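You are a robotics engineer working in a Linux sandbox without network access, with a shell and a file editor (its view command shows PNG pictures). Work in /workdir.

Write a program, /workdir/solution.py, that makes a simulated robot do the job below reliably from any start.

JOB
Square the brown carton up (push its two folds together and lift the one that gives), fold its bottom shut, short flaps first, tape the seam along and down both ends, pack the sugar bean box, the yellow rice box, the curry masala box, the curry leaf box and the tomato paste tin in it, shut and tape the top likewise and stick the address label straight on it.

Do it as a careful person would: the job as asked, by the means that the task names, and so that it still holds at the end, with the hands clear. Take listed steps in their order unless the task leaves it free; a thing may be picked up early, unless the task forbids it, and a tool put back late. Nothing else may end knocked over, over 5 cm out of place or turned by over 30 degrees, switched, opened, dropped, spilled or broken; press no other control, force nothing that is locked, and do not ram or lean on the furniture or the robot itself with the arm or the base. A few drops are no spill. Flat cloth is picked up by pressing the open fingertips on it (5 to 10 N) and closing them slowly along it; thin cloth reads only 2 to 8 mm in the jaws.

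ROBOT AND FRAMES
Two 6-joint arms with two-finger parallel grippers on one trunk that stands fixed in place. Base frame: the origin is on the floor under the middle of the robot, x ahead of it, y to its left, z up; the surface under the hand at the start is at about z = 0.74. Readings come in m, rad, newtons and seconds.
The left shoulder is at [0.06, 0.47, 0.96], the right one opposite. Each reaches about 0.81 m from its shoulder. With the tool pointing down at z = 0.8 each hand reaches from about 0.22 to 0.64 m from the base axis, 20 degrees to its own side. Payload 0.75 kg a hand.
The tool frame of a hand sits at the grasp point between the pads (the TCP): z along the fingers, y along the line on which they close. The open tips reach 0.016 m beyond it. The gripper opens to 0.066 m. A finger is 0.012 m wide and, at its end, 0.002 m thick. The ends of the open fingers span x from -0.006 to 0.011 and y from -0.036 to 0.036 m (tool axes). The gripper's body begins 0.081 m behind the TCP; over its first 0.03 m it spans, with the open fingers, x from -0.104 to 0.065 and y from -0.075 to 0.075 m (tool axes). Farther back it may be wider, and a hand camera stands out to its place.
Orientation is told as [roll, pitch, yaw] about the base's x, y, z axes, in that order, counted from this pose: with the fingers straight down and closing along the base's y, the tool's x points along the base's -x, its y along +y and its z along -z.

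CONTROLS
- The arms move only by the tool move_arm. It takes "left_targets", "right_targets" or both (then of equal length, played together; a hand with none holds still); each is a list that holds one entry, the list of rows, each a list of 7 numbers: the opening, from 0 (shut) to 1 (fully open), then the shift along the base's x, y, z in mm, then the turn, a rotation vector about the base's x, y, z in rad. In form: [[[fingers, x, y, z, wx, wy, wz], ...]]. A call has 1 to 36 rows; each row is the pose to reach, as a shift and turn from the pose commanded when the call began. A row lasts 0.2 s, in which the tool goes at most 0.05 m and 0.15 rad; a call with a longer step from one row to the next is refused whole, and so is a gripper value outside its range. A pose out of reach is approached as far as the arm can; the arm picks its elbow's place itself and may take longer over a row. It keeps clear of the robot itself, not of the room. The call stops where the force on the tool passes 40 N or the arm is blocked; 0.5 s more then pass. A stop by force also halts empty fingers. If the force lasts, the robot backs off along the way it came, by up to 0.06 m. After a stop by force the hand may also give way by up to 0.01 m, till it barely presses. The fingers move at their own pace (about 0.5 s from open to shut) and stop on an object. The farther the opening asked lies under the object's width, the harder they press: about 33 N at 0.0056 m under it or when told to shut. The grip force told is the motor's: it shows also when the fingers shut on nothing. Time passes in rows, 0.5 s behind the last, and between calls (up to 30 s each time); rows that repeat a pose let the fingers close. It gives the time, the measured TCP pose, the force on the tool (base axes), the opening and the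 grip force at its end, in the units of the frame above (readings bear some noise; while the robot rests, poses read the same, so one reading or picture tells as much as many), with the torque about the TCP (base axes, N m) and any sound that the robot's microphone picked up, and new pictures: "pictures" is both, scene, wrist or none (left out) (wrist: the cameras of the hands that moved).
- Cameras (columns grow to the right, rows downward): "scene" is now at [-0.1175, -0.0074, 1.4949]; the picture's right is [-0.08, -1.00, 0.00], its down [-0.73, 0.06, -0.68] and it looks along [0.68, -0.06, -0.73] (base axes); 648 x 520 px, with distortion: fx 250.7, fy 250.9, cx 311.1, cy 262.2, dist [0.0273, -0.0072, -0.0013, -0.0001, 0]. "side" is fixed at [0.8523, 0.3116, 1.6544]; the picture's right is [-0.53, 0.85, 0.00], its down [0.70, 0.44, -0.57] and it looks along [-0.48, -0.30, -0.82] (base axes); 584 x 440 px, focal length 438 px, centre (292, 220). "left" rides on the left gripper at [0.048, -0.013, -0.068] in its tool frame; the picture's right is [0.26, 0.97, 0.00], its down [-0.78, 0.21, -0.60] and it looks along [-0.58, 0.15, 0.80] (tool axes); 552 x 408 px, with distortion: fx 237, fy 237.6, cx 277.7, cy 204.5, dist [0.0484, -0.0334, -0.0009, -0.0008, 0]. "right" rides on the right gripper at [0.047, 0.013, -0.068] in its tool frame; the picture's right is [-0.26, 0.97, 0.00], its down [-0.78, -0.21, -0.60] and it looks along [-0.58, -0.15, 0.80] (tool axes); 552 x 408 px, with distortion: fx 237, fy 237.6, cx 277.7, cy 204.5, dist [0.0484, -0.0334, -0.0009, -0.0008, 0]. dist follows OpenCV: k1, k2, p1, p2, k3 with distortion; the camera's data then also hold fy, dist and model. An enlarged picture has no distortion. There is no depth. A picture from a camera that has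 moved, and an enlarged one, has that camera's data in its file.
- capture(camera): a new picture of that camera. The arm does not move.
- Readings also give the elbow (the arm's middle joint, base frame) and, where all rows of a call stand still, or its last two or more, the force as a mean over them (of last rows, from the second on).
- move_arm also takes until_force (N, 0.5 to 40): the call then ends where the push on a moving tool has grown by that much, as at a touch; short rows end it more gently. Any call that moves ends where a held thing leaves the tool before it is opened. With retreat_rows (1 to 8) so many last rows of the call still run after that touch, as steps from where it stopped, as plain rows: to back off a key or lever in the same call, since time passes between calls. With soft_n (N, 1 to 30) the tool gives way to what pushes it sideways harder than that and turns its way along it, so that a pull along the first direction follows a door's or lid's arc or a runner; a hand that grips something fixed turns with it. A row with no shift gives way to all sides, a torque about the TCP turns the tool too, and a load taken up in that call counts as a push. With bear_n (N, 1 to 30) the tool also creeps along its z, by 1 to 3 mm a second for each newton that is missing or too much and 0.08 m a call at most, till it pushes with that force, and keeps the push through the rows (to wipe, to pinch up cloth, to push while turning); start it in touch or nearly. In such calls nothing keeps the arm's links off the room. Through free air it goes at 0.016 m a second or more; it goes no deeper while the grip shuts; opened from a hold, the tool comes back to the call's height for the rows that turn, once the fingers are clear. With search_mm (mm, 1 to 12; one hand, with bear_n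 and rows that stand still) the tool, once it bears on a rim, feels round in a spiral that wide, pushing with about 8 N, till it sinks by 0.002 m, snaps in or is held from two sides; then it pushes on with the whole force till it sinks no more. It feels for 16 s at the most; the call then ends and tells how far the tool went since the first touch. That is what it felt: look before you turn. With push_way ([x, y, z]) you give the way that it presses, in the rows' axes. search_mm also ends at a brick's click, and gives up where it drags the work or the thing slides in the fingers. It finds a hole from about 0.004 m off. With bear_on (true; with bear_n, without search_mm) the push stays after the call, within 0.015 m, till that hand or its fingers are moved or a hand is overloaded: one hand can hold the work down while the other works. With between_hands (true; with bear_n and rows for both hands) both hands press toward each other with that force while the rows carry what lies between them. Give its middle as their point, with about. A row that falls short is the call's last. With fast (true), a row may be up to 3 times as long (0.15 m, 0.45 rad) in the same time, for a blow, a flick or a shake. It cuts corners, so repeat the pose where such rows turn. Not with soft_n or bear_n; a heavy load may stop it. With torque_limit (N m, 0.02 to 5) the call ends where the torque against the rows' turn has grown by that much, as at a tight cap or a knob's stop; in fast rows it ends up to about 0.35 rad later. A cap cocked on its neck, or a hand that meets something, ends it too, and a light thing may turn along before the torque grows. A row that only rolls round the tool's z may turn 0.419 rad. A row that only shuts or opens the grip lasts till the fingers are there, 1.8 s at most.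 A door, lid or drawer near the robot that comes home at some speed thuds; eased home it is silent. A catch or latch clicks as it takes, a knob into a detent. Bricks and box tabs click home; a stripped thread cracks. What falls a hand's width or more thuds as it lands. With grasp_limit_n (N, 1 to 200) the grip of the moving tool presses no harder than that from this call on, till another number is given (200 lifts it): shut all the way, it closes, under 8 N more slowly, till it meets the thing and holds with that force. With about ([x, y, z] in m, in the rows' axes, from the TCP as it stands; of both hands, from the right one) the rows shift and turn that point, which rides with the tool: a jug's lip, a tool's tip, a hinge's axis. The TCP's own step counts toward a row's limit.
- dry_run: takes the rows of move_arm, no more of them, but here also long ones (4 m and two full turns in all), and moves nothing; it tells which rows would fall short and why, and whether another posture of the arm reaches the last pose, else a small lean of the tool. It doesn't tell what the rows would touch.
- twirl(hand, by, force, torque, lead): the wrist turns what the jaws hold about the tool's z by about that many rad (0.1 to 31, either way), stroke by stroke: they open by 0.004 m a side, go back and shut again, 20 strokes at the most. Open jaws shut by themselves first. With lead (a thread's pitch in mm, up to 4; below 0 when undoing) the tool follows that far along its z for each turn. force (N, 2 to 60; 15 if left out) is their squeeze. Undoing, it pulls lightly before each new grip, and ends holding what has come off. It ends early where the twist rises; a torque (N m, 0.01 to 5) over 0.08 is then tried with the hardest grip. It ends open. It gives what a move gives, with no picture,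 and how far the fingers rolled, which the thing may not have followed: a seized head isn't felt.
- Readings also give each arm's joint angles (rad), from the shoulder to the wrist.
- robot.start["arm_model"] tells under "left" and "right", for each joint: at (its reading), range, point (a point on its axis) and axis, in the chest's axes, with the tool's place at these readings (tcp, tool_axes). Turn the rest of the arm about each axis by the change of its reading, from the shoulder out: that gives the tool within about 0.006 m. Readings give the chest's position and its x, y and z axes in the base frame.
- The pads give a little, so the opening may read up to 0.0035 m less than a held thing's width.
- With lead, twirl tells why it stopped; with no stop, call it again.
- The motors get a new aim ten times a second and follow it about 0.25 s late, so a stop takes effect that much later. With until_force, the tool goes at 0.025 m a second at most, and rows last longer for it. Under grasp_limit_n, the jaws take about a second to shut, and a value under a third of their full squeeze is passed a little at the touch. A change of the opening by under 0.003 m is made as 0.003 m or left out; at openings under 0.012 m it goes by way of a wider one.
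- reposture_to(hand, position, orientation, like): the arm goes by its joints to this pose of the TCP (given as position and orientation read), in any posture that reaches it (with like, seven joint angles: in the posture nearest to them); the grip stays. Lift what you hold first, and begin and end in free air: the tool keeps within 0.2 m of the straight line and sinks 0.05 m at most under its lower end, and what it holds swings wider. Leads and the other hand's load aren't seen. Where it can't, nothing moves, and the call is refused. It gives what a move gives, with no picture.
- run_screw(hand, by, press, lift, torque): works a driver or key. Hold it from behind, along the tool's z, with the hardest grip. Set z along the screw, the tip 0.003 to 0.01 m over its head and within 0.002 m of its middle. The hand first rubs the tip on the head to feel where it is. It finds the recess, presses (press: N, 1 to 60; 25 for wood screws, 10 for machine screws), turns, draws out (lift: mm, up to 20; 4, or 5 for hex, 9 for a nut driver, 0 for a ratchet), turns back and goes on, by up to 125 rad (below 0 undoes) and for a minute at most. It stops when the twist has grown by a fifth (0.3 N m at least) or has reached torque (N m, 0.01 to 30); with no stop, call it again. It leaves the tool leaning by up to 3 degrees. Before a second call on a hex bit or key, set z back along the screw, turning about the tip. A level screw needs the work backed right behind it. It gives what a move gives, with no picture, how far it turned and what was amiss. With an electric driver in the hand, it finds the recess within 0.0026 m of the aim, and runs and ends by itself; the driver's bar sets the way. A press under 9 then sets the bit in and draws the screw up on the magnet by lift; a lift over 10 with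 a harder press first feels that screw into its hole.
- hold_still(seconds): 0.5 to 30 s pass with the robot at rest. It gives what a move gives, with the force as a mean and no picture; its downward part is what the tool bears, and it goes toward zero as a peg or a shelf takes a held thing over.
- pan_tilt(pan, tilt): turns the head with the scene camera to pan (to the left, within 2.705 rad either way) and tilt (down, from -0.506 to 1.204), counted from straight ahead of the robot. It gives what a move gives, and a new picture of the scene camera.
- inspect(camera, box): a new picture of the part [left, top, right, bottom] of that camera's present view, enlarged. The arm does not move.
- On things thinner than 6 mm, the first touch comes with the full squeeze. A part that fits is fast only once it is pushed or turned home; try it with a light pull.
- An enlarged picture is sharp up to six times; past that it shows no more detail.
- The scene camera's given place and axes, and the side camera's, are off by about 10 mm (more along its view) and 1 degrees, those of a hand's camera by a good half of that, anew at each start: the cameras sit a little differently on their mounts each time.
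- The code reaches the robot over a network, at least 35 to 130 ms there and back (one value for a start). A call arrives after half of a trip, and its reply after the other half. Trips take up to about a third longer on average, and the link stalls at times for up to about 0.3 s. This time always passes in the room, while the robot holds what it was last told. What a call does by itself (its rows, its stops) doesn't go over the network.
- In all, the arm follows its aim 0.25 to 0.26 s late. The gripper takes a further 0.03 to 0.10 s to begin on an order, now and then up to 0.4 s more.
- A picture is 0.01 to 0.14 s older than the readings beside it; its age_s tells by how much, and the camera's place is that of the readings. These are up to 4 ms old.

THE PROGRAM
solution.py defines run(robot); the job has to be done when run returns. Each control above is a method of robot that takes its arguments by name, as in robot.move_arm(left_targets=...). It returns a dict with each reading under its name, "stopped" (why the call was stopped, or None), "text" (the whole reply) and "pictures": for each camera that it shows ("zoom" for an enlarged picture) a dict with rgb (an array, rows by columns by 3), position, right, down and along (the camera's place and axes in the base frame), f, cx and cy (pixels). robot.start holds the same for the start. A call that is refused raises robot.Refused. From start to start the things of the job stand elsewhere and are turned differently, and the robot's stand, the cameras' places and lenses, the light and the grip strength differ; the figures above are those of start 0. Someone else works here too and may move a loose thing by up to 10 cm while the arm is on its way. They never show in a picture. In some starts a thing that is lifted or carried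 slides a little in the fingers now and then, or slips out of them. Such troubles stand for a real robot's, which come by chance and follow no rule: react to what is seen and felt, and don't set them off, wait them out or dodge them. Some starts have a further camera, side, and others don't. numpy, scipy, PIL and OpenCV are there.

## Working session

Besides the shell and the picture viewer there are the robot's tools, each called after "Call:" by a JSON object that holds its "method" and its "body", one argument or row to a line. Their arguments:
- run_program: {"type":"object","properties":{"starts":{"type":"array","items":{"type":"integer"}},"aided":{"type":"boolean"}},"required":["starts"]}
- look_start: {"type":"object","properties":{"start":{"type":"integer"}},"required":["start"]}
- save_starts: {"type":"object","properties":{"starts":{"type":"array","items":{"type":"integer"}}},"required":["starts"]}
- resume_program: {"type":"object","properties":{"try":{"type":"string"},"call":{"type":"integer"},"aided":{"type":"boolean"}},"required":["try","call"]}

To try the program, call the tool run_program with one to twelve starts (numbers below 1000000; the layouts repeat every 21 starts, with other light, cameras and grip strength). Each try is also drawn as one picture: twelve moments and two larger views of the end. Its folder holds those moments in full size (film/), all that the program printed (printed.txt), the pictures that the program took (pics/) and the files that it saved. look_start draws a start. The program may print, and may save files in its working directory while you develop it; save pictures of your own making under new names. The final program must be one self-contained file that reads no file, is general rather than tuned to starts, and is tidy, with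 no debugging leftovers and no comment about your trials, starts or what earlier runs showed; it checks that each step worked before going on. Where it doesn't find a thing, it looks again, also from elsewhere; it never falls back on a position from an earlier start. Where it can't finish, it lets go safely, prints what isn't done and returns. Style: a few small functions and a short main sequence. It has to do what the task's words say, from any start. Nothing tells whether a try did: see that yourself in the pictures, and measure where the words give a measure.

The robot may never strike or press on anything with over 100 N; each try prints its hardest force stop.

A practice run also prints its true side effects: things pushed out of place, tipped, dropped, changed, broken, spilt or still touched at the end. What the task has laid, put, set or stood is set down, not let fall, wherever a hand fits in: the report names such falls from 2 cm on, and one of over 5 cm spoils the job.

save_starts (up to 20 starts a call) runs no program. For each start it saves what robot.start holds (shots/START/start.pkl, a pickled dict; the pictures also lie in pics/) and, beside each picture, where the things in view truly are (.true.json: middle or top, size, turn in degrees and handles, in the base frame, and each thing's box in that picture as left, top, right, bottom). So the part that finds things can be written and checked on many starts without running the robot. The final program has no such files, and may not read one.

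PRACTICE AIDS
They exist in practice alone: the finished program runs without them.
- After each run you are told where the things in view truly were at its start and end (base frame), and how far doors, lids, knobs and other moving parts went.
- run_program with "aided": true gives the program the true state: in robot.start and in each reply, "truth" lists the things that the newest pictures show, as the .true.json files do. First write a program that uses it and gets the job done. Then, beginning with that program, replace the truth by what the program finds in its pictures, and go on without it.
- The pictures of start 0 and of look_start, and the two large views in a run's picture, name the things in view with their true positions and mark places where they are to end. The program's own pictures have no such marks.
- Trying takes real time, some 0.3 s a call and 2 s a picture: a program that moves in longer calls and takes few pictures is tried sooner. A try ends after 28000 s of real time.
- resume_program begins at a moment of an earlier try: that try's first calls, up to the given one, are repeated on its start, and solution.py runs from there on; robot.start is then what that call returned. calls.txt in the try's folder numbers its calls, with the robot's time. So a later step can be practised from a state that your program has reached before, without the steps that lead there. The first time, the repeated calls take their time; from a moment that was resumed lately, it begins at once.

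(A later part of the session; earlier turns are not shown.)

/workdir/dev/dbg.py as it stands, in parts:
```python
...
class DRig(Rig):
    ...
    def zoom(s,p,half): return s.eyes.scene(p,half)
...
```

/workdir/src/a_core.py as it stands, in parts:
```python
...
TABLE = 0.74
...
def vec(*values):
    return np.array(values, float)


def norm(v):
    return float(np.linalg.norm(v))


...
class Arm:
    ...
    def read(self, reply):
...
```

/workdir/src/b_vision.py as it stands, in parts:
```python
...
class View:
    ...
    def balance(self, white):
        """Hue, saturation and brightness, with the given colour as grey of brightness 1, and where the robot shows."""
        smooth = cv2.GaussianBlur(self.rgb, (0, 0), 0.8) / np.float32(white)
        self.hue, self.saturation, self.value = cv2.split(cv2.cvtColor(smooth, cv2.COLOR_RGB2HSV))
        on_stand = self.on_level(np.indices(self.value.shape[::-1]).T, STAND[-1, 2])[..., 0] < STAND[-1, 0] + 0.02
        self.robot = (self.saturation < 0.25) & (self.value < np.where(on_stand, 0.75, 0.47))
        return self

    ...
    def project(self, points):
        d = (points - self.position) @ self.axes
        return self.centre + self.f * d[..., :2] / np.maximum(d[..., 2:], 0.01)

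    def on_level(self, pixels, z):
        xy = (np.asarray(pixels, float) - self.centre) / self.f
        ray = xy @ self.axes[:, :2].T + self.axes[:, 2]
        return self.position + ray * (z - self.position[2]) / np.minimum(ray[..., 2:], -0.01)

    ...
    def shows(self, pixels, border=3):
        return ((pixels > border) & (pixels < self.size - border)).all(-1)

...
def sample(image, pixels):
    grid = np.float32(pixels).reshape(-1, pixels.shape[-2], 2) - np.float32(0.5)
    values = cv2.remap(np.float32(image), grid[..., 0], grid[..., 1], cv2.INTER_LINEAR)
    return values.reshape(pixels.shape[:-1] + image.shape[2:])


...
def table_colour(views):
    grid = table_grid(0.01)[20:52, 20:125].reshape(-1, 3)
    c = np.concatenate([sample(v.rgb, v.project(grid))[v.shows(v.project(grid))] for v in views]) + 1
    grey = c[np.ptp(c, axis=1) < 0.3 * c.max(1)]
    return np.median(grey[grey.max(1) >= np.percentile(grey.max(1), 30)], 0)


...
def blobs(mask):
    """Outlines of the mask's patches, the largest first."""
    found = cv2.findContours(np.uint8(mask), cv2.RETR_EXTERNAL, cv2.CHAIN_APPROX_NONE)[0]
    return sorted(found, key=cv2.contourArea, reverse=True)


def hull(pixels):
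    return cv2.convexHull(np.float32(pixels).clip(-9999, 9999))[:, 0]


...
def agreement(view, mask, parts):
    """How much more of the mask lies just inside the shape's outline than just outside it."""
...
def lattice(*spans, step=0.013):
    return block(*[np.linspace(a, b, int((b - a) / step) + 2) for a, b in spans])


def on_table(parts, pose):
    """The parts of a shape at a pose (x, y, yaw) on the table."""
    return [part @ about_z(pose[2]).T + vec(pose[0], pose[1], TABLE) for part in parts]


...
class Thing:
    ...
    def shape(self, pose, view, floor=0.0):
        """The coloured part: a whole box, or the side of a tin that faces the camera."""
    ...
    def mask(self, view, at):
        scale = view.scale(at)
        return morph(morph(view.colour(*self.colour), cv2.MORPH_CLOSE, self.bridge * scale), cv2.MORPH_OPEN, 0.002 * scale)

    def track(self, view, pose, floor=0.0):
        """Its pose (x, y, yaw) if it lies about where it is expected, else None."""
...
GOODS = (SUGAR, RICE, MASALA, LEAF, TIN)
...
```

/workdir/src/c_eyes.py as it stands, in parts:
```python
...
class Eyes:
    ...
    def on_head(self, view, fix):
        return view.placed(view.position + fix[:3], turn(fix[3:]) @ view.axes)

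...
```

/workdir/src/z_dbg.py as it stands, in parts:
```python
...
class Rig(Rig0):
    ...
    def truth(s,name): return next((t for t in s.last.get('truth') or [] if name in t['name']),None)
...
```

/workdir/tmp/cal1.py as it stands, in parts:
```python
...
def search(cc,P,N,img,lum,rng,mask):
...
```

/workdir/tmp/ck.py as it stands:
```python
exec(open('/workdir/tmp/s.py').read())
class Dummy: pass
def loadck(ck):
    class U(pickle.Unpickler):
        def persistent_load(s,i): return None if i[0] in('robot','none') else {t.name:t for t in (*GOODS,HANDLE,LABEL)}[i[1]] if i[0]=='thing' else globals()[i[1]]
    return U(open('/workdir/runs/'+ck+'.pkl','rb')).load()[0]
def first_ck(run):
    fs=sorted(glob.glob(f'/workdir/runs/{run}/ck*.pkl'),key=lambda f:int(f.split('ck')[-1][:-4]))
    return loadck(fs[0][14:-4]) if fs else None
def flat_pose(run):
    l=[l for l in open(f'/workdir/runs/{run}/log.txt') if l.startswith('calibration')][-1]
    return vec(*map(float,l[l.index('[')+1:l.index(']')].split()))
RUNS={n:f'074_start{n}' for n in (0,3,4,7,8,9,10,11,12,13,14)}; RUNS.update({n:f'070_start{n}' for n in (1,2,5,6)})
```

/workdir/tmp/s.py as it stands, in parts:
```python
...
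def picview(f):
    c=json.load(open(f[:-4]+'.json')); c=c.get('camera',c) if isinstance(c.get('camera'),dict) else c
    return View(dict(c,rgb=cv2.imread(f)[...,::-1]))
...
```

Call:
{"method": "run_program", "body": {
  "starts": [15,16,17,18,19],
  "aided": true
}}

```text
start 15: the program ran to its end; ended at 77 s after 71 calls; force stops 0; side effects: none; picture: runs/075_start15/film.png
truly, at the start (base frame, m): brown carton middle [0.5, -0.039, 0.742], turned -83.0 degrees; sugar bean box middle [0.371, 0.172, 0.761], turned 0.0 degrees; brown carton inside top [0.455, -0.044, 0.828], turned -83.0 degrees; yellow rice box middle [0.377, 0.255, 0.761], turned 5.0 degrees; curry masala box middle [0.526, 0.137, 0.755], turned 1.0 degrees; curry leaf box middle [0.51, 0.327, 0.754], turned 44.0 degrees; tomato paste tin middle [0.352, -0.362, 0.759], turned -66.0 degrees; address label middle [0.7, 0.152, 0.815], turned -80.0 degrees; brown carton left bottom flap middle [0.406, -0.015, 0.749], turned to 0.0 degrees (shut 90.0, open 0.0); brown carton front bottom flap middle [0.406, -0.05, 0.742], turned to 0.0 degrees (shut 90.0, open 0.0); brown carton back bottom flap middle [0.427, -0.219, 0.752], turned to 0.0 degrees (shut 90.0, open 0.0); brown carton left wall middle [0.495, -0.004, 0.749], turned to 2.0 degrees (shut 90.0, open 0.0); brown carton back wall middle [0.52, -0.208, 0.752], turned to 178.0 degrees (shut 90.0, open 0.0); brown carton left top flap middle [0.585, 0.007, 0.749], turned to 0.0 degrees (shut 90.0, open 0.0); brown carton front top flap middle [0.593, -0.028, 0.742], turned to 0.0 degrees (shut 90.0, open 0.0); brown carton back top flap middle [0.613, -0.196, 0.752], turned to 0.0 degrees (shut 90.0,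 open 0.0)
truly, at the end (base frame, m): brown carton middle [0.5, -0.039, 0.742], turned -83.0 degrees; sugar bean box middle [0.371, 0.172, 0.761], turned 0.0 degrees; brown carton inside top [0.455, -0.044, 0.828], turned -83.0 degrees; yellow rice box middle [0.377, 0.255, 0.761], turned 5.0 degrees; curry masala box middle [0.526, 0.137, 0.755], turned 1.0 degrees; curry leaf box middle [0.51, 0.327, 0.754], turned 44.0 degrees; tomato paste tin middle [0.352, -0.362, 0.759], turned -66.0 degrees; address label middle [0.7, 0.152, 0.815], turned -80.0 degrees; brown carton right bottom flap middle [0.435, -0.253, 0.745], turned to -0.0 degrees (shut 90.0, open 0.0); brown carton back bottom flap middle [0.427, -0.219, 0.752], turned to 0.0 degrees (shut 90.0, open 0.0); red tape gun middle [0.579, -0.408, 0.769], turned 12.0 degrees; brown carton back wall middle [0.52, -0.208, 0.752], turned to 178.0 degrees (shut 90.0, open 0.0)
truly, parts that move: brown carton left bottom flap turns from 90 (shut) to 0 (open) degrees: 0 at the start, 0 to 0 on the way, 0 at the end; brown carton front bottom flap turns from 90 (shut) to 0 (open) degrees: 0 at the start, 0 to 0 on the way, 0 at the end; brown carton back bottom flap turns from 90 (shut) to 0 (open) degrees: 0 at the start, 0 to 0 on the way, 0 at the end; brown carton left wall turns from 90 (shut) to 0 (open) degrees: 2 at the start, 2 to 2 on the way, 2 at the end; brown carton back wall turns from 90 (shut) to 0 (open) degrees: 178 at the start, 178 to 178 on the way, 178 at the end; brown carton left top flap turns from 90 (shut) to 0 (open) degrees: 0 at the start, 0 to 0 on the way, 0 at the end; brown carton front top flap turns from 90 (shut) to 0 (open) degrees: 0 at the start, 0 to 0 on the way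, 0 at the end; brown carton back top flap turns from 90 (shut) to 0 (open) degrees: 0 at the start, 0 to 0 on the way, 0 at the end

start 16: the program ran to its end; ended at 78 s after 73 calls; force stops 0; side effects: none; picture: runs/075_start16/film.png
truly, at the start (base frame, m): brown carton middle [0.426, 0.072, 0.742], turned -91.0 degrees; sugar bean box middle [0.374, 0.28, 0.761], turned -72.0 degrees; brown carton inside top [0.381, 0.072, 0.828], turned -91.0 degrees; yellow rice box middle [0.278, 0.45, 0.761], turned 132.0 degrees; curry masala box middle [0.662, 0.176, 0.755], turned 43.0 degrees; curry leaf box middle [0.512, 0.318, 0.754], turned 59.0 degrees; tomato paste tin middle [0.231, -0.127, 0.759], turned 149.0 degrees; address label middle [0.618, 0.316, 0.815], turned -78.0 degrees; brown carton back bottom flap middle [0.33, -0.097, 0.752], turned to 0.0 degrees (shut 90.0, open 0.0); brown carton front bottom flap middle [0.332, 0.073, 0.742], turned to 0.0 degrees (shut 90.0, open 0.0); brown carton left bottom flap middle [0.336, 0.108, 0.749], turned to 0.0 degrees (shut 90.0, open 0.0); brown carton back wall middle [0.424, -0.098, 0.752], turned to 178.0 degrees (shut 90.0, open 0.0); brown carton left wall middle [0.426, 0.107, 0.749], turned to 2.0 degrees (shut 90.0, open 0.0); brown carton back top flap middle [0.517, -0.1, 0.752], turned to 0.0 degrees (shut 90.0, open 0.0); brown carton front top flap middle [0.52, 0.07, 0.742], turned to 0.0 degrees (shut 90.0, open 0.0); brown carton left top flap middle [0.516, 0.106, 0.749], turned to 0.0 degrees (shut 90.0, open 0.0)
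truly, at the end (base frame, m): brown carton middle [0.426, 0.072, 0.742], turned -91.0 degrees; sugar bean box middle [0.374, 0.28, 0.761], turned -72.0 degrees; brown carton inside top [0.381, 0.072, 0.828], turned -91.0 degrees; yellow rice box middle [0.278, 0.45, 0.761], turned 132.0 degrees; curry masala box middle [0.662, 0.176, 0.755], turned 43.0 degrees; curry leaf box middle [0.512, 0.318, 0.754], turned 59.0 degrees; tomato paste tin middle [0.231, -0.127, 0.759], turned 149.0 degrees; address label middle [0.618, 0.316, 0.815], turned -78.0 degrees; red tape gun middle [0.39, -0.342, 0.769], turned 7.0 degrees; brown carton right bottom flap middle [0.333, -0.132, 0.745], turned to -0.0 degrees (shut 90.0, open 0.0); brown carton right wall middle [0.423, -0.134, 0.745], turned to 2.0 degrees (shut 90.0, open 0.0); brown carton left bottom flap middle [0.336, 0.108, 0.749], turned to 0.0 degrees (shut 90.0, open 0.0); label feeder middle [0.643, 0.321, 0.777], turned -78.0 degrees; brown carton back bottom flap middle [0.33, -0.097, 0.752], turned to 0.0 degrees (shut 90.0, open 0.0); brown carton left wall middle [0.426, 0.107, 0.749], turned to 2.0 degrees (shut 90.0, open 0.0)
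truly, parts that move: brown carton back bottom flap turns from 90 (shut) to 0 (open) degrees: 0 at the start, 0 to 0 on the way, 0 at the end; brown carton front bottom flap turns from 90 (shut) to 0 (open) degrees: 0 at the start, 0 to 0 on the way, 0 at the end; brown carton left bottom flap turns from 90 (shut) to 0 (open) degrees: 0 at the start, 0 to 0 on the way, 0 at the end; brown carton back wall turns from 90 (shut) to 0 (open) degrees: 178 at the start, 178 to 178 on the way, 178 at the end; brown carton left wall turns from 90 (shut) to 0 (open) degrees: 2 at the start, 2 to 2 on the way, 2 at the end; brown carton back top flap turns from 90 (shut) to 0 (open) degrees: 0 at the start, 0 to 0 on the way, 0 at the end; brown carton front top flap turns from 90 (shut) to 0 (open) degrees: 0 at the start, 0 to 0 on the way, 0 at the end; brown carton left top flap turns from 90 (shut) to 0 (open) degrees: 0 at the start, 0 to 0 on the way, 0 at the end

start 17: the program ran to its end; ended at 194 s after 182 calls; force stops 0; side effects: none; picture: runs/075_start17/film.png
truly, at the start (base frame, m): brown carton middle [0.344, 0.074, 0.742], turned -91.0 degrees; sugar bean box middle [0.3, 0.341, 0.761], turned -34.0 degrees; brown carton inside top [0.299, 0.075, 0.828], turned -91.0 degrees; yellow rice box middle [0.273, 0.48, 0.761], turned -105.0 degrees; curry masala box middle [0.382, 0.482, 0.755], turned -92.0 degrees; curry leaf box middle [0.431, 0.358, 0.754], turned 75.0 degrees; tomato paste tin middle [0.231, -0.248, 0.759], turned 164.0 degrees; address label middle [0.606, 0.322, 0.815], turned -69.0 degrees; brown carton front bottom flap middle [0.25, 0.076, 0.742], turned to 0.0 degrees (shut 90.0, open 0.0); brown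 carton left bottom flap middle [0.255, 0.111, 0.749], turned to 0.0 degrees (shut 90.0, open 0.0); brown carton back bottom flap middle [0.247, -0.094, 0.752], turned to 0.0 degrees (shut 90.0, open 0.0); brown carton left wall middle [0.345, 0.109, 0.749], turned to 2.0 degrees (shut 90.0, open 0.0); brown carton back wall middle [0.34, -0.096, 0.752], turned to 178.0 degrees (shut 90.0, open 0.0); brown carton front top flap middle [0.438, 0.072, 0.742], turned to 0.0 degrees (shut 90.0, open 0.0); brown carton left top flap middle [0.435, 0.107, 0.749], turned to 0.0 degrees (shut 90.0, open 0.0); brown carton back top flap middle [0.434, -0.098, 0.752], turned to 0.0 degrees (shut 90.0, open 0.0)
truly, at the end (base frame, m): sugar bean box middle [0.3, 0.341, 0.761], turned -34.0 degrees; brown carton inside top [0.299, 0.075, 0.828], turned -91.0 degrees; yellow rice box middle [0.273, 0.48, 0.761], turned -105.0 degrees; curry masala box middle [0.382, 0.482, 0.755], turned -92.0 degrees; curry leaf box middle [0.431, 0.358, 0.754], turned 75.0 degrees; tomato paste tin middle [0.231, -0.248, 0.759], turned 164.0 degrees; address label middle [0.606, 0.322, 0.815], turned -69.0 degrees; red tape gun middle [0.476, -0.277, 0.769], turned 15.0 degrees; brown carton right wall middle [0.34, -0.131, 0.745], turned to 2.0 degrees (shut 90.0, open 0.0); brown carton right bottom flap middle [0.25, -0.129, 0.745], turned to -0.0 degrees (shut 90.0, open 0.0); brown carton right top flap middle [0.43, -0.133, 0.745], turned to -0.0 degrees (shut 90.0, open 0.0); brown carton back wall middle [0.34, -0.096, 0.752], turned to 178.0 degrees (shut 90.0, open 0.0); brown carton back bottom flap middle [0.247, -0.094, 0.752], turned to 0.0 degrees (shut 90.0, open 0.0)
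truly, parts that move: brown carton front bottom flap turns from 90 (shut) to 0 (open) degrees: 0 at the start, 0 to 0 on the way, 0 at the end; brown carton left bottom flap turns from 90 (shut) to 0 (open) degrees: 0 at the start, 0 to 0 on the way, 0 at the end; brown carton back bottom flap turns from 90 (shut) to 0 (open) degrees: 0 at the start, 0 to 0 on the way, 0 at the end; brown carton left wall turns from 90 (shut) to 0 (open) degrees: 2 at the start, 2 to 2 on the way, 2 at the end; brown carton back wall turns from 90 (shut) to 0 (open) degrees: 178 at the start, 178 to 178 on the way, 178 at the end; brown carton front top flap turns from 90 (shut) to 0 (open) degrees: 0 at the start, 0 to 0 on the way, 0 at the end; brown carton left top flap turns from 90 (shut) to 0 (open) degrees: 0 at the start, 0 to 0 on the way, 0 at the end; brown carton back top flap turns from 90 (shut) to 0 (open) degrees: 0 at the start, 0 to 0 on the way, 0 at the end
FAILED finding the things the left arm did not reach its posture

start 18: the program ran to its end; ended at 82 s after 71 calls; force stops 0; side effects: none; picture: runs/075_start18/film.png
truly, at the start (base frame, m): brown carton middle [0.44, 0.067, 0.742], turned -79.0 degrees; sugar bean box middle [0.268, 0.264, 0.761], turned -16.0 degrees; brown carton inside top [0.396, 0.059, 0.828], turned -79.0 degrees; yellow rice box middle [0.427, 0.407, 0.761], turned -84.0 degrees; curry masala box middle [0.433, 0.28, 0.755], turned -14.0 degrees; curry leaf box middle [0.323, 0.384, 0.754], turned 66.0 degrees; tomato paste tin middle [0.246, -0.311, 0.759], turned -86.0 degrees; address label middle [0.666, 0.172, 0.815], turned -82.0 degrees; brown carton front bottom flap middle [0.348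, 0.049, 0.742], turned to 0.0 degrees (shut 90.0, open 0.0); brown carton left bottom flap middle [0.345, 0.084, 0.749], turned to 0.0 degrees (shut 90.0, open 0.0); brown carton back bottom flap middle [0.381, -0.118, 0.752], turned to 0.0 degrees (shut 90.0, open 0.0); brown carton right bottom flap middle [0.392, -0.151, 0.745], turned to -0.0 degrees (shut 90.0, open 0.0); brown carton left wall middle [0.433, 0.102, 0.749], turned to 2.0 degrees (shut 90.0, open 0.0); brown carton back wall middle [0.473, -0.099, 0.752], turned to 178.0 degrees (shut 90.0, open 0.0); brown carton left top flap middle [0.521, 0.12, 0.749], turned to 0.0 degrees (shut 90.0, open 0.0); brown carton front top flap middle [0.532, 0.086, 0.742], turned to 0.0 degrees (shut 90.0, open 0.0)
truly, at the end (base frame, m): sugar bean box middle [0.268, 0.264, 0.761], turned -16.0 degrees; brown carton inside top [0.396, 0.059, 0.828], turned -79.0 degrees; yellow rice box middle [0.427, 0.407, 0.761], turned -84.0 degrees; curry masala box middle [0.433, 0.28, 0.755], turned -14.0 degrees; curry leaf box middle [0.323, 0.384, 0.754], turned 66.0 degrees; tomato paste tin middle [0.246, -0.311, 0.759], turned -86.0 degrees; address label middle [0.666, 0.172, 0.815], turned -82.0 degrees; red tape gun middle [0.485, -0.291, 0.769], turned 22.0 degrees; brown carton right bottom flap middle [0.392, -0.151, 0.745], turned to -0.0 degrees (shut 90.0, open 0.0); brown carton back bottom flap middle [0.381, -0.118, 0.752], turned to 0.0 degrees (shut 90.0, open 0.0)
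truly, parts that move: brown carton front bottom flap turns from 90 (shut) to 0 (open) degrees: 0 at the start, 0 to 0 on the way, 0 at the end; brown carton left bottom flap turns from 90 (shut) to 0 (open) degrees: 0 at the start, 0 to 0 on the way, 0 at the end; brown carton back bottom flap turns from 90 (shut) to 0 (open) degrees: 0 at the start, 0 to 0 on the way, 0 at the end; brown carton right bottom flap turns from 90 (shut) to 0 (open) degrees: -0 at the start, -0 to -0 on the way, -0 at the end; brown carton left wall turns from 90 (shut) to 0 (open) degrees: 2 at the start, 2 to 2 on the way, 2 at the end; brown carton back wall turns from 90 (shut) to 0 (open) degrees: 178 at the start, 178 to 178 on the way, 178 at the end; brown carton left top flap turns from 90 (shut) to 0 (open) degrees: 0 at the start, 0 to 0 on the way, 0 at the end; brown carton front top flap turns from 90 (shut) to 0 (open) degrees: 0 at the start, 0 to 0 on the way, 0 at the end

start 19: the program ran to its end; ended at 79 s after 73 calls; force stops 0; side effects: none; picture: runs/075_start19/film.png
truly, at the start (base frame, m): brown carton middle [0.432, 0.092, 0.742], turned -94.0 degrees; sugar bean box middle [0.329, 0.267, 0.761], turned -9.0 degrees; brown carton inside top [0.387, 0.095, 0.828], turned -94.0 degrees; yellow rice box middle [0.358, 0.428, 0.761], turned -88.0 degrees; curry masala box middle [0.663, 0.2, 0.755], turned 85.0 degrees; curry leaf box middle [0.545, 0.343, 0.754], turned 129.0 degrees; tomato paste tin middle [0.309, -0.321, 0.759], turned -118.0 degrees; address label middle [0.646, 0.345, 0.815], turned -92.0 degrees; brown carton back bottom flap middle [0.326, -0.071, 0.752], turned to 0.0 degrees (shut 90.0, open 0.0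); brown carton back wall middle [0.42, -0.077, 0.752], turned to 178.0 degrees (shut 90.0, open 0.0); brown carton front bottom flap middle [0.338, 0.098, 0.742], turned to 0.0 degrees (shut 90.0, open 0.0); brown carton right bottom flap middle [0.328, -0.106, 0.745], turned to -0.0 degrees (shut 90.0, open 0.0); brown carton left bottom flap middle [0.344, 0.133, 0.749], turned to 0.0 degrees (shut 90.0, open 0.0); brown carton left wall middle [0.434, 0.127, 0.749], turned to 2.0 degrees (shut 90.0, open 0.0); brown carton back top flap middle [0.514, -0.084, 0.752], turned to 0.0 degrees (shut 90.0, open 0.0); brown carton front top flap middle [0.525, 0.086, 0.742], turned to 0.0 degrees (shut 90.0, open 0.0)
truly, at the end (base frame, m): sugar bean box middle [0.329, 0.267, 0.761], turned -9.0 degrees; brown carton inside top [0.387, 0.095, 0.828], turned -94.0 degrees; yellow rice box middle [0.358, 0.428, 0.761], turned -88.0 degrees; curry masala box middle [0.663, 0.2, 0.755], turned 85.0 degrees; curry leaf box middle [0.545, 0.343, 0.754], turned 129.0 degrees; tomato paste tin middle [0.309, -0.321, 0.759], turned -118.0 degrees; address label middle [0.646, 0.345, 0.815], turned -92.0 degrees; red tape gun middle [0.485, -0.375, 0.769], turned 36.0 degrees; brown carton left bottom flap middle [0.344, 0.133, 0.749], turned to 0.0 degrees (shut 90.0, open 0.0); brown carton left wall middle [0.434, 0.127, 0.749], turned to 2.0 degrees (shut 90.0, open 0.0); brown carton right bottom flap middle [0.328, -0.106, 0.745], turned to -0.0 degrees (shut 90.0, open 0.0); brown carton right wall middle [0.418, -0.113, 0.745], turned to 2.0 degrees (shut 90.0, open 0.0); brown carton front bottom flap middle [0.338, 0.098, 0.742], turned to 0.0 degrees (shut 90.0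, open 0.0); label feeder middle [0.672, 0.344, 0.777], turned -92.0 degrees
truly, parts that move: brown carton back bottom flap turns from 90 (shut) to 0 (open) degrees: 0 at the start, 0 to 0 on the way, 0 at the end; brown carton back wall turns from 90 (shut) to 0 (open) degrees: 178 at the start, 178 to 178 on the way, 178 at the end; brown carton front bottom flap turns from 90 (shut) to 0 (open) degrees: 0 at the start, 0 to 0 on the way, 0 at the end; brown carton right bottom flap turns from 90 (shut) to 0 (open) degrees: -0 at the start, -0 to -0 on the way, -0 at the end; brown carton left bottom flap turns from 90 (shut) to 0 (open) degrees: 0 at the start, 0 to 0 on the way, 0 at the end; brown carton left wall turns from 90 (shut) to 0 (open) degrees: 2 at the start, 2 to 2 on the way, 2 at the end; brown carton back top flap turns from 90 (shut) to 0 (open) degrees: 0 at the start, 0 to 0 on the way, 0 at the end; brown carton front top flap turns from 90 (shut) to 0 (open) degrees: 0 at the start, 0 to 0 on the way, 0 at the end
```

```bash
cd /workdir; cut -c1-220 runs/075_start17/log.txt | head -24; python3 - <<'E'
exec(open('tmp/ck.py').read())
for n in (15,16,18,19):
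    j=first_ck(f'075_start{n}'); print(n,j.gun.pose,j.bench.label,{k.name[:9]:v for k,v in j.bench.goods.items()})
E
```

```text
still flat 0.0001 0.99
calibration 0.78 24 [ 0.3422 -0.0094 -1.5881]
[73]  text: ["left hand : row 14 (row 14: the arm would meet the robot's body; short by 0.004 m and 0.035 rad)"]
[74]  text: ["left hand : row 1 (row 1: the arm would meet the robot's body; short by 0.009 m and 0.087 rad)"]
[75]  text: ["left hand : row 1 (row 1: the arm would meet the robot's body; short by 0.014 m and 0.14 rad)"]
[76]  text: ["left hand : row 1 (row 1: the arm would meet the robot's body; short by 0.009 m and 0.087 rad)"]
[77]  text: ["left hand : row 1 (row 1: the arm would meet the robot's body; short by 0.013 m and 0.122 rad)"]
[78]  text: ["left hand : row 1 (row 1: the arm would meet the robot's body; short by 0.015 m and 0.14 rad)"]
[79]  text: ["left hand : row 1 (row 1: the arm would meet the robot's body; short by 0.012 m and 0.105 rad)"]
[80]  text: ["left hand : row 1 (row 1: the arm would meet the robot's body; short by 0.013 m and 0.122 rad)"]
[81]  text: ["left hand : row 1 (row 1: the arm would meet the robot's body; short by 0.012 m and 0.105 rad)"]
[82]  text: ["left hand : row 1 (row 1: the arm would meet the robot's body; short by 0.012 m and 0.122 rad)"]
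[83]  text: ["left hand : row 1 (row 1: the arm would meet the robot's body; short by 0.014 m and 0.14 rad)"]
[84]  text: ["left hand : row 1 (row 1: the arm would meet the robot's body; short by 0.01 m and 0.122 rad)"]
[85]  text: ["left hand : row 1 (row 1: the arm would meet the robot's body; short by 0.013 m and 0.122 rad)"]
[86]  text: ["left hand : row 1 (row 1: the arm would meet the robot's body; short by 0.013 m and 0.14 rad)"]
[87]  text: ["left hand : row 1 (row 1: the arm would meet the robot's body; short by 0.012 m and 0.122 rad)"]
[88]  text: ["left hand : row 1 (row 1: the arm would meet the robot's body; short by 0.012 m and 0.14 rad)"]
[88] TROUBLE the left arm did not reach its posture take_stock:1697 __init__:1616 seek:1623 seek:853 from_above:847 glance:838 sweep:364
[88]  l p[0.038 0.518 0.97 ] dp[-37  55 -17] dR[  9.1  18.3 -41.3] f[0 0 1] w0.0659 q[-2.  -0.3  2.5 -0.   1.9 -0.1]
[88]  r p[ 0.33  -0.42   1.049] dp[ 0  0 -1] dR[-0.1  0.4 -0. ] f[1 0 0] w0.0659 q[ 0.2 -0.3  1.9 -0.   1.5  0.2]
[89]  kbf=0 kw=178
[90]  text: ["left hand : row 1 (row 1: the arm would meet the robot's body; short by 0.012 m and 0.14 rad)"]
[91]  text: ["left hand : row 1 (row 1: the arm would meet the robot's body; short by 0.012 m and 0.14 rad)"]
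15 [ 0.495 -0.437  0.214] [0.692 0.159 0.183] {'sugar bea': array([0.365, 0.176, 0.014]), 'yellow ri': array([0.369, 0.259, 0.105]), 'curry mas': array([0.227, 0.378, 1.144]), 'curry lea': array([0.505, 0.332, 0.74 ]), 'tomato pa': array([ 0.348, -0.356,  0.   ])}
16 [ 0.312 -0.363  0.116] [0.62  0.321 0.226] {'sugar bea': array([0.378, 0.284, 1.891]), 'yellow ri': array([0.281, 0.453, 2.31 ]), 'curry mas': array([0.665, 0.182, 0.765]), 'curry lea': array([0.518, 0.323, 0.978]), 'tomato pa': array([0.383, 0.255, 0.   ])}
18 [ 0.405 -0.34   0.375] [0.667 0.169 0.137] {'sugar bea': array([0.264, 0.263, 2.875]), 'yellow ri': array([0.425, 0.405, 1.674]), 'curry mas': array([0.43 , 0.279, 2.907]), 'curry lea': array([0.32 , 0.382, 1.138]), 'tomato pa': array([ 0.239, -0.309,  0.   ])}
19 [ 0.431 -0.433  0.634] [ 0.643  0.353 -0.021] {'sugar bea': array([0.328, 0.271, 2.993]), 'yellow ri': array([0.355, 0.431, 1.621]), 'curry mas': array([0.661, 0.206, 1.502]), 'curry lea': array([0.541, 0.348, 2.245]), 'tomato pa': array([ 0.314, -0.315,  0.   ])}
```

```bash
cd /workdir; cat > tmp/fset.py <<'E'
exec(open('/workdir/tmp/ck.py').read())
RUNS.update({n:f'075_start{n}' for n in (15,16,17,18,19)})
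def views(n):
    run=RUNS[n]; j=first_ck(run); T=truth(n)
    log=open(f'runs/{run}/log.txt').read()
    m=re.search(r'\[(\d+)\] down',log); last=int(m.group(1)) if m else 999
    cks=sorted(int(f.split('ck')[-1][:-4]) for f in glob.glob(f'runs/{run}/ck*.pkl')); 
    whole=picview(f'runs/{run}/pics/000_scene.png'); white=table_colour([whole])
    out=[]
    for f in sorted(glob.glob(f'runs/{run}/pics/*zoom.png')):
        k=int(f.split('/')[-1][:3])
        if k>min(last,(cks[0]+4 if cks else 999),110): break
        v=picview(f)
        if j: v=j.eyes.on_head(v,j.eyes.fix['scene'])
        out.append((f,v.balance(white)))
    return T,out
E
cat > tmp/t2.py <<'E'
exec(open('/workdir/tmp/fset.py').read())
from multiprocessing import Pool
def cands(self,view,near,within,floor=0):
    near = vec(*near[:2], TABLE + floor + self.size[2] / 2); out=[]
    for blob in blobs(self.mask(view, near))[:12]:
        best=(0.5,None)
        ring = hull(blob + 0.5)
        middle = view.on_level((ring.min(0) + ring.max(0)) / 2, near[2])
        if not 0.1 < middle[0] < 0.76 or norm(middle - near) > within: continue
        for yaw in np.radians(np.arange(0, 10 if self.round else 180, 10)):
            model = hull(view.project(np.concatenate(self.shape(vec(*middle[:2], yaw), view, floor))))
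            shift = (ring.min(0) + ring.max(0) - model.min(0) - model.max(0)) / 2
            common = cv2.intersectConvexConvex(ring, model + shift)[0]
            score = common / (cv2.contourArea(ring) + cv2.contourArea(model) - common)
            if score > best[0]: best = (score, vec(*view.on_level(view.project(middle) + shift, near[2])[:2], yaw))
        if best[1] is not None: out.append(best)
    return out
def one(n):
    T,vs=views(n); rows=[]
    for f,v in vs:
        at=v.on_level(v.size/2,TABLE)
        for th in GOODS:
            for sc,pose in cands(th,v,at,.6):
                p=th.track(v,pose)
                if p is None: continue
                err=norm(p[:2]-T[th.name]['centre'][:2])
                L,W,H=th.size
                top=on_table([lattice((-.35*L,.35*L),(-.35*W,.35*W),(H,H),step=.004)],p)[0]
                px=v.project(top); s=sample(v.saturation,px); val=sample(v.value,px)
                pale=np.mean((s<.3)&(val>1.0)); grey=np.mean(s<.3)
                allin=v.shows(v.project(np.concatenate(th.shape(p,v)))).all()
                rows.append((th.name[:11],n,f[-12:-4],err,sc,agreement(v,th.mask(v,at),th.shape(p,v)),pale,grey,allin,p))
    return rows
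rows=sum(Pool(4).map(one,range(20)),[])
pickle.dump(rows,open('tmp/rows.pkl','wb'))
for th in GOODS:
    R=[r for r in rows if r[0]==th.name[:11]]; good=np.array([r[3:9] for r in R if r[3]<.02],float)
    print(th.name,len(good)); print(np.percentile(good,[0,5,25,50,100],axis=0).T)
    for r in R:
        if r[3]>=.02: print('  BAD',r[1],r[2],np.array(r[3:9],float),r[9])
E
nproc; time python3 tmp/t2.py
```

```text
2
sugar bean box 108
[[0.    0.    0.002 0.004 0.012]
 [0.538 0.638 0.834 0.91  0.984]
 [0.836 0.895 0.978 0.995 1.   ]
 [0.156 0.286 0.324 0.338 0.416]
 [0.325 0.348 0.368 0.381 0.81 ]
 [0.    0.    0.    1.    1.   ]]
  BAD 17 003_zoom [0.034 0.928 0.997 0.411 0.411 1.   ] [0.267 0.335 2.582]
  BAD 17 072_zoom [0.033 0.937 1.    0.333 0.368 1.   ] [0.268 0.335 2.575]
  BAD 17 073_zoom [0.033 0.938 1.    0.338 0.381 1.   ] [0.268 0.335 2.575]
  BAD 17 074_zoom [0.033 0.937 1.    0.338 0.368 1.   ] [0.268 0.335 2.576]
  BAD 17 075_zoom [0.033 0.938 1.    0.338 0.372 1.   ] [0.268 0.335 2.576]
  BAD 17 076_zoom [0.033 0.938 1.    0.342 0.372 1.   ] [0.268 0.335 2.576]
yellow rice box 88
[[0.    0.001 0.003 0.004 0.02 ]
 [0.643 0.761 0.917 0.934 0.99 ]
 [0.747 0.884 0.976 0.992 1.   ]
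 [0.39  0.395 0.453 0.472 0.732]
 [0.416 0.452 0.498 0.55  0.801]
 [0.    0.    1.    1.    1.   ]]
  BAD 14 067_zoom [0.024 0.559 0.694 0.446 0.645 0.   ] [0.364 0.422 1.535]
  BAD 17 072_zoom [0.037 0.854 0.991 0.502 0.541 0.   ] [0.238 0.47  1.329]
  BAD 17 073_zoom [0.037 0.855 0.993 0.502 0.567 0.   ] [0.238 0.469 1.327]
  BAD 17 074_zoom [0.037 0.854 0.995 0.498 0.571 0.   ] [0.238 0.469 1.328]
  BAD 17 075_zoom [0.037 0.853 0.995 0.498 0.571 0.   ] [0.238 0.469 1.328]
  BAD 17 076_zoom [0.037 0.855 0.995 0.502 0.545 0.   ] [0.238 0.47  1.329]
curry masala box 100
[[0.001 0.002 0.003 0.004 0.013]
 [0.568 0.658 0.863 0.905 0.951]
 [0.692 0.786 0.967 0.999 1.   ]
 [0.2   0.262 0.281 0.303 0.444]
 [0.3   0.3   0.3   0.325 0.681]
 [0.    0.    1.    1.    1.   ]]
  BAD 1 004_zoom [0.552 0.662 0.722 0.    0.263 0.   ] [ 0.52  -0.251  2.99 ]
  BAD 1 065_zoom [0.552 0.661 0.724 0.    0.275 0.   ] [ 0.52  -0.251  2.992]
  BAD 8 004_zoom [0.573 0.58  0.837 0.    0.45  0.   ] [ 0.473 -0.297  2.947]
  BAD 8 064_zoom [0.572 0.586 0.834 0.    0.438 0.   ] [ 0.473 -0.296  2.932]
  BAD 11 064_zoom [0.662 0.726 0.645 0.    0.081 0.   ] [ 0.472 -0.303  2.909]
  BAD 11 073_zoom [0.028 0.601 0.646 0.225 0.512 0.   ] [0.446 0.335 0.023]
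  BAD 12 004_zoom [0.492 0.507 0.714 0.    0.356 0.   ] [ 0.498 -0.347  2.859]
  BAD 14 004_zoom [0.393 0.534 0.929 0.    0.525 0.   ] [ 0.566 -0.271  2.945]
  BAD 15 075_zoom [0.387 0.651 0.632 0.    0.025 1.   ] [0.223 0.377 1.085]
  BAD 17 072_zoom [0.039 0.909 0.996 0.388 0.4   1.   ] [0.344 0.474 1.574]
  BAD 17 073_zoom [0.039 0.909 0.995 0.388 0.4   1.   ] [0.344 0.474 1.575]
  BAD 17 074_zoom [0.039 0.909 0.995 0.388 0.4   1.   ] [0.344 0.474 1.574]
  BAD 17 075_zoom [0.039 0.909 0.995 0.388 0.4   1.   ] [0.344 0.474 1.573]
  BAD 17 076_zoom [0.039 0.909 0.995 0.388 0.4   1.   ] [0.344 0.474 1.577]
curry leaf box 108
[[0.001 0.002 0.003 0.005 0.013]
 [0.657 0.749 0.898 0.929 0.969]
 [0.895 0.919 0.957 0.999 1.   ]
 [0.38  0.409 0.478 0.5   0.62 ]
 [0.44  0.467 0.5   0.523 0.633]
 [0.    0.    1.    1.    1.   ]]
  BAD 7 065_zoom [0.024 0.64  0.638 0.347 0.633 0.   ] [0.454 0.252 0.299]
  BAD 13 076_zoom [0.027 0.586 0.584 0.227 0.44  0.   ] [ 0.583 -0.065 -0.167]
  BAD 13 080_zoom [0.027 0.586 0.583 0.227 0.453 0.   ] [ 0.583 -0.065 -0.167]
  BAD 17 003_zoom [0.037 0.879 0.941 0.553 0.553 1.   ] [0.394 0.354 1.362]
  BAD 17 071_zoom [0.037 0.915 1.    0.473 0.473 1.   ] [0.394 0.353 1.331]
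  BAD 17 072_zoom [0.037 0.918 1.    0.493 0.493 1.   ] [0.395 0.353 1.326]
  BAD 17 073_zoom [0.037 0.917 1.    0.467 0.473 1.   ] [0.395 0.353 1.333]
  BAD 17 074_zoom [0.037 0.919 1.    0.493 0.493 1.   ] [0.395 0.353 1.329]
  BAD 17 075_zoom [0.037 0.919 1.    0.487 0.493 1.   ] [0.395 0.353 1.329]
  BAD 17 076_zoom [0.037 0.919 1.    0.493 0.493 1.   ] [0.395 0.353 1.329]
  BAD 17 077_zoom [0.037 0.919 1.    0.46  0.48  1.   ] [0.395 0.353 1.326]
  BAD 17 078_zoom [0.029 0.696 0.99  0.367 0.58  0.   ] [0.403 0.354 1.082]
tomato paste tin 49
[[0.    0.001 0.002 0.004 0.008]
 [0.554 0.572 0.603 0.674 0.746]
 [0.995 0.996 0.996 0.998 0.999]
 [0.017 0.061 0.099 0.182 0.917]
 [1.    1.    1.    1.    1.   ]
 [0.    1.    1.    1.    1.   ]]
  BAD 3 004_zoom [0.306 0.503 0.846 0.    0.537 0.   ] [ 0.569 -0.319  0.   ]
  BAD 4 004_zoom [0.198 0.527 0.805 0.    0.405 0.   ] [ 0.453 -0.414  0.   ]
  BAD 4 065_zoom [0.198 0.556 0.789 0.    0.339 0.   ] [ 0.453 -0.414  0.   ]
real	0m30.722s
user	0m56.433s
sys	0m1.545s
```

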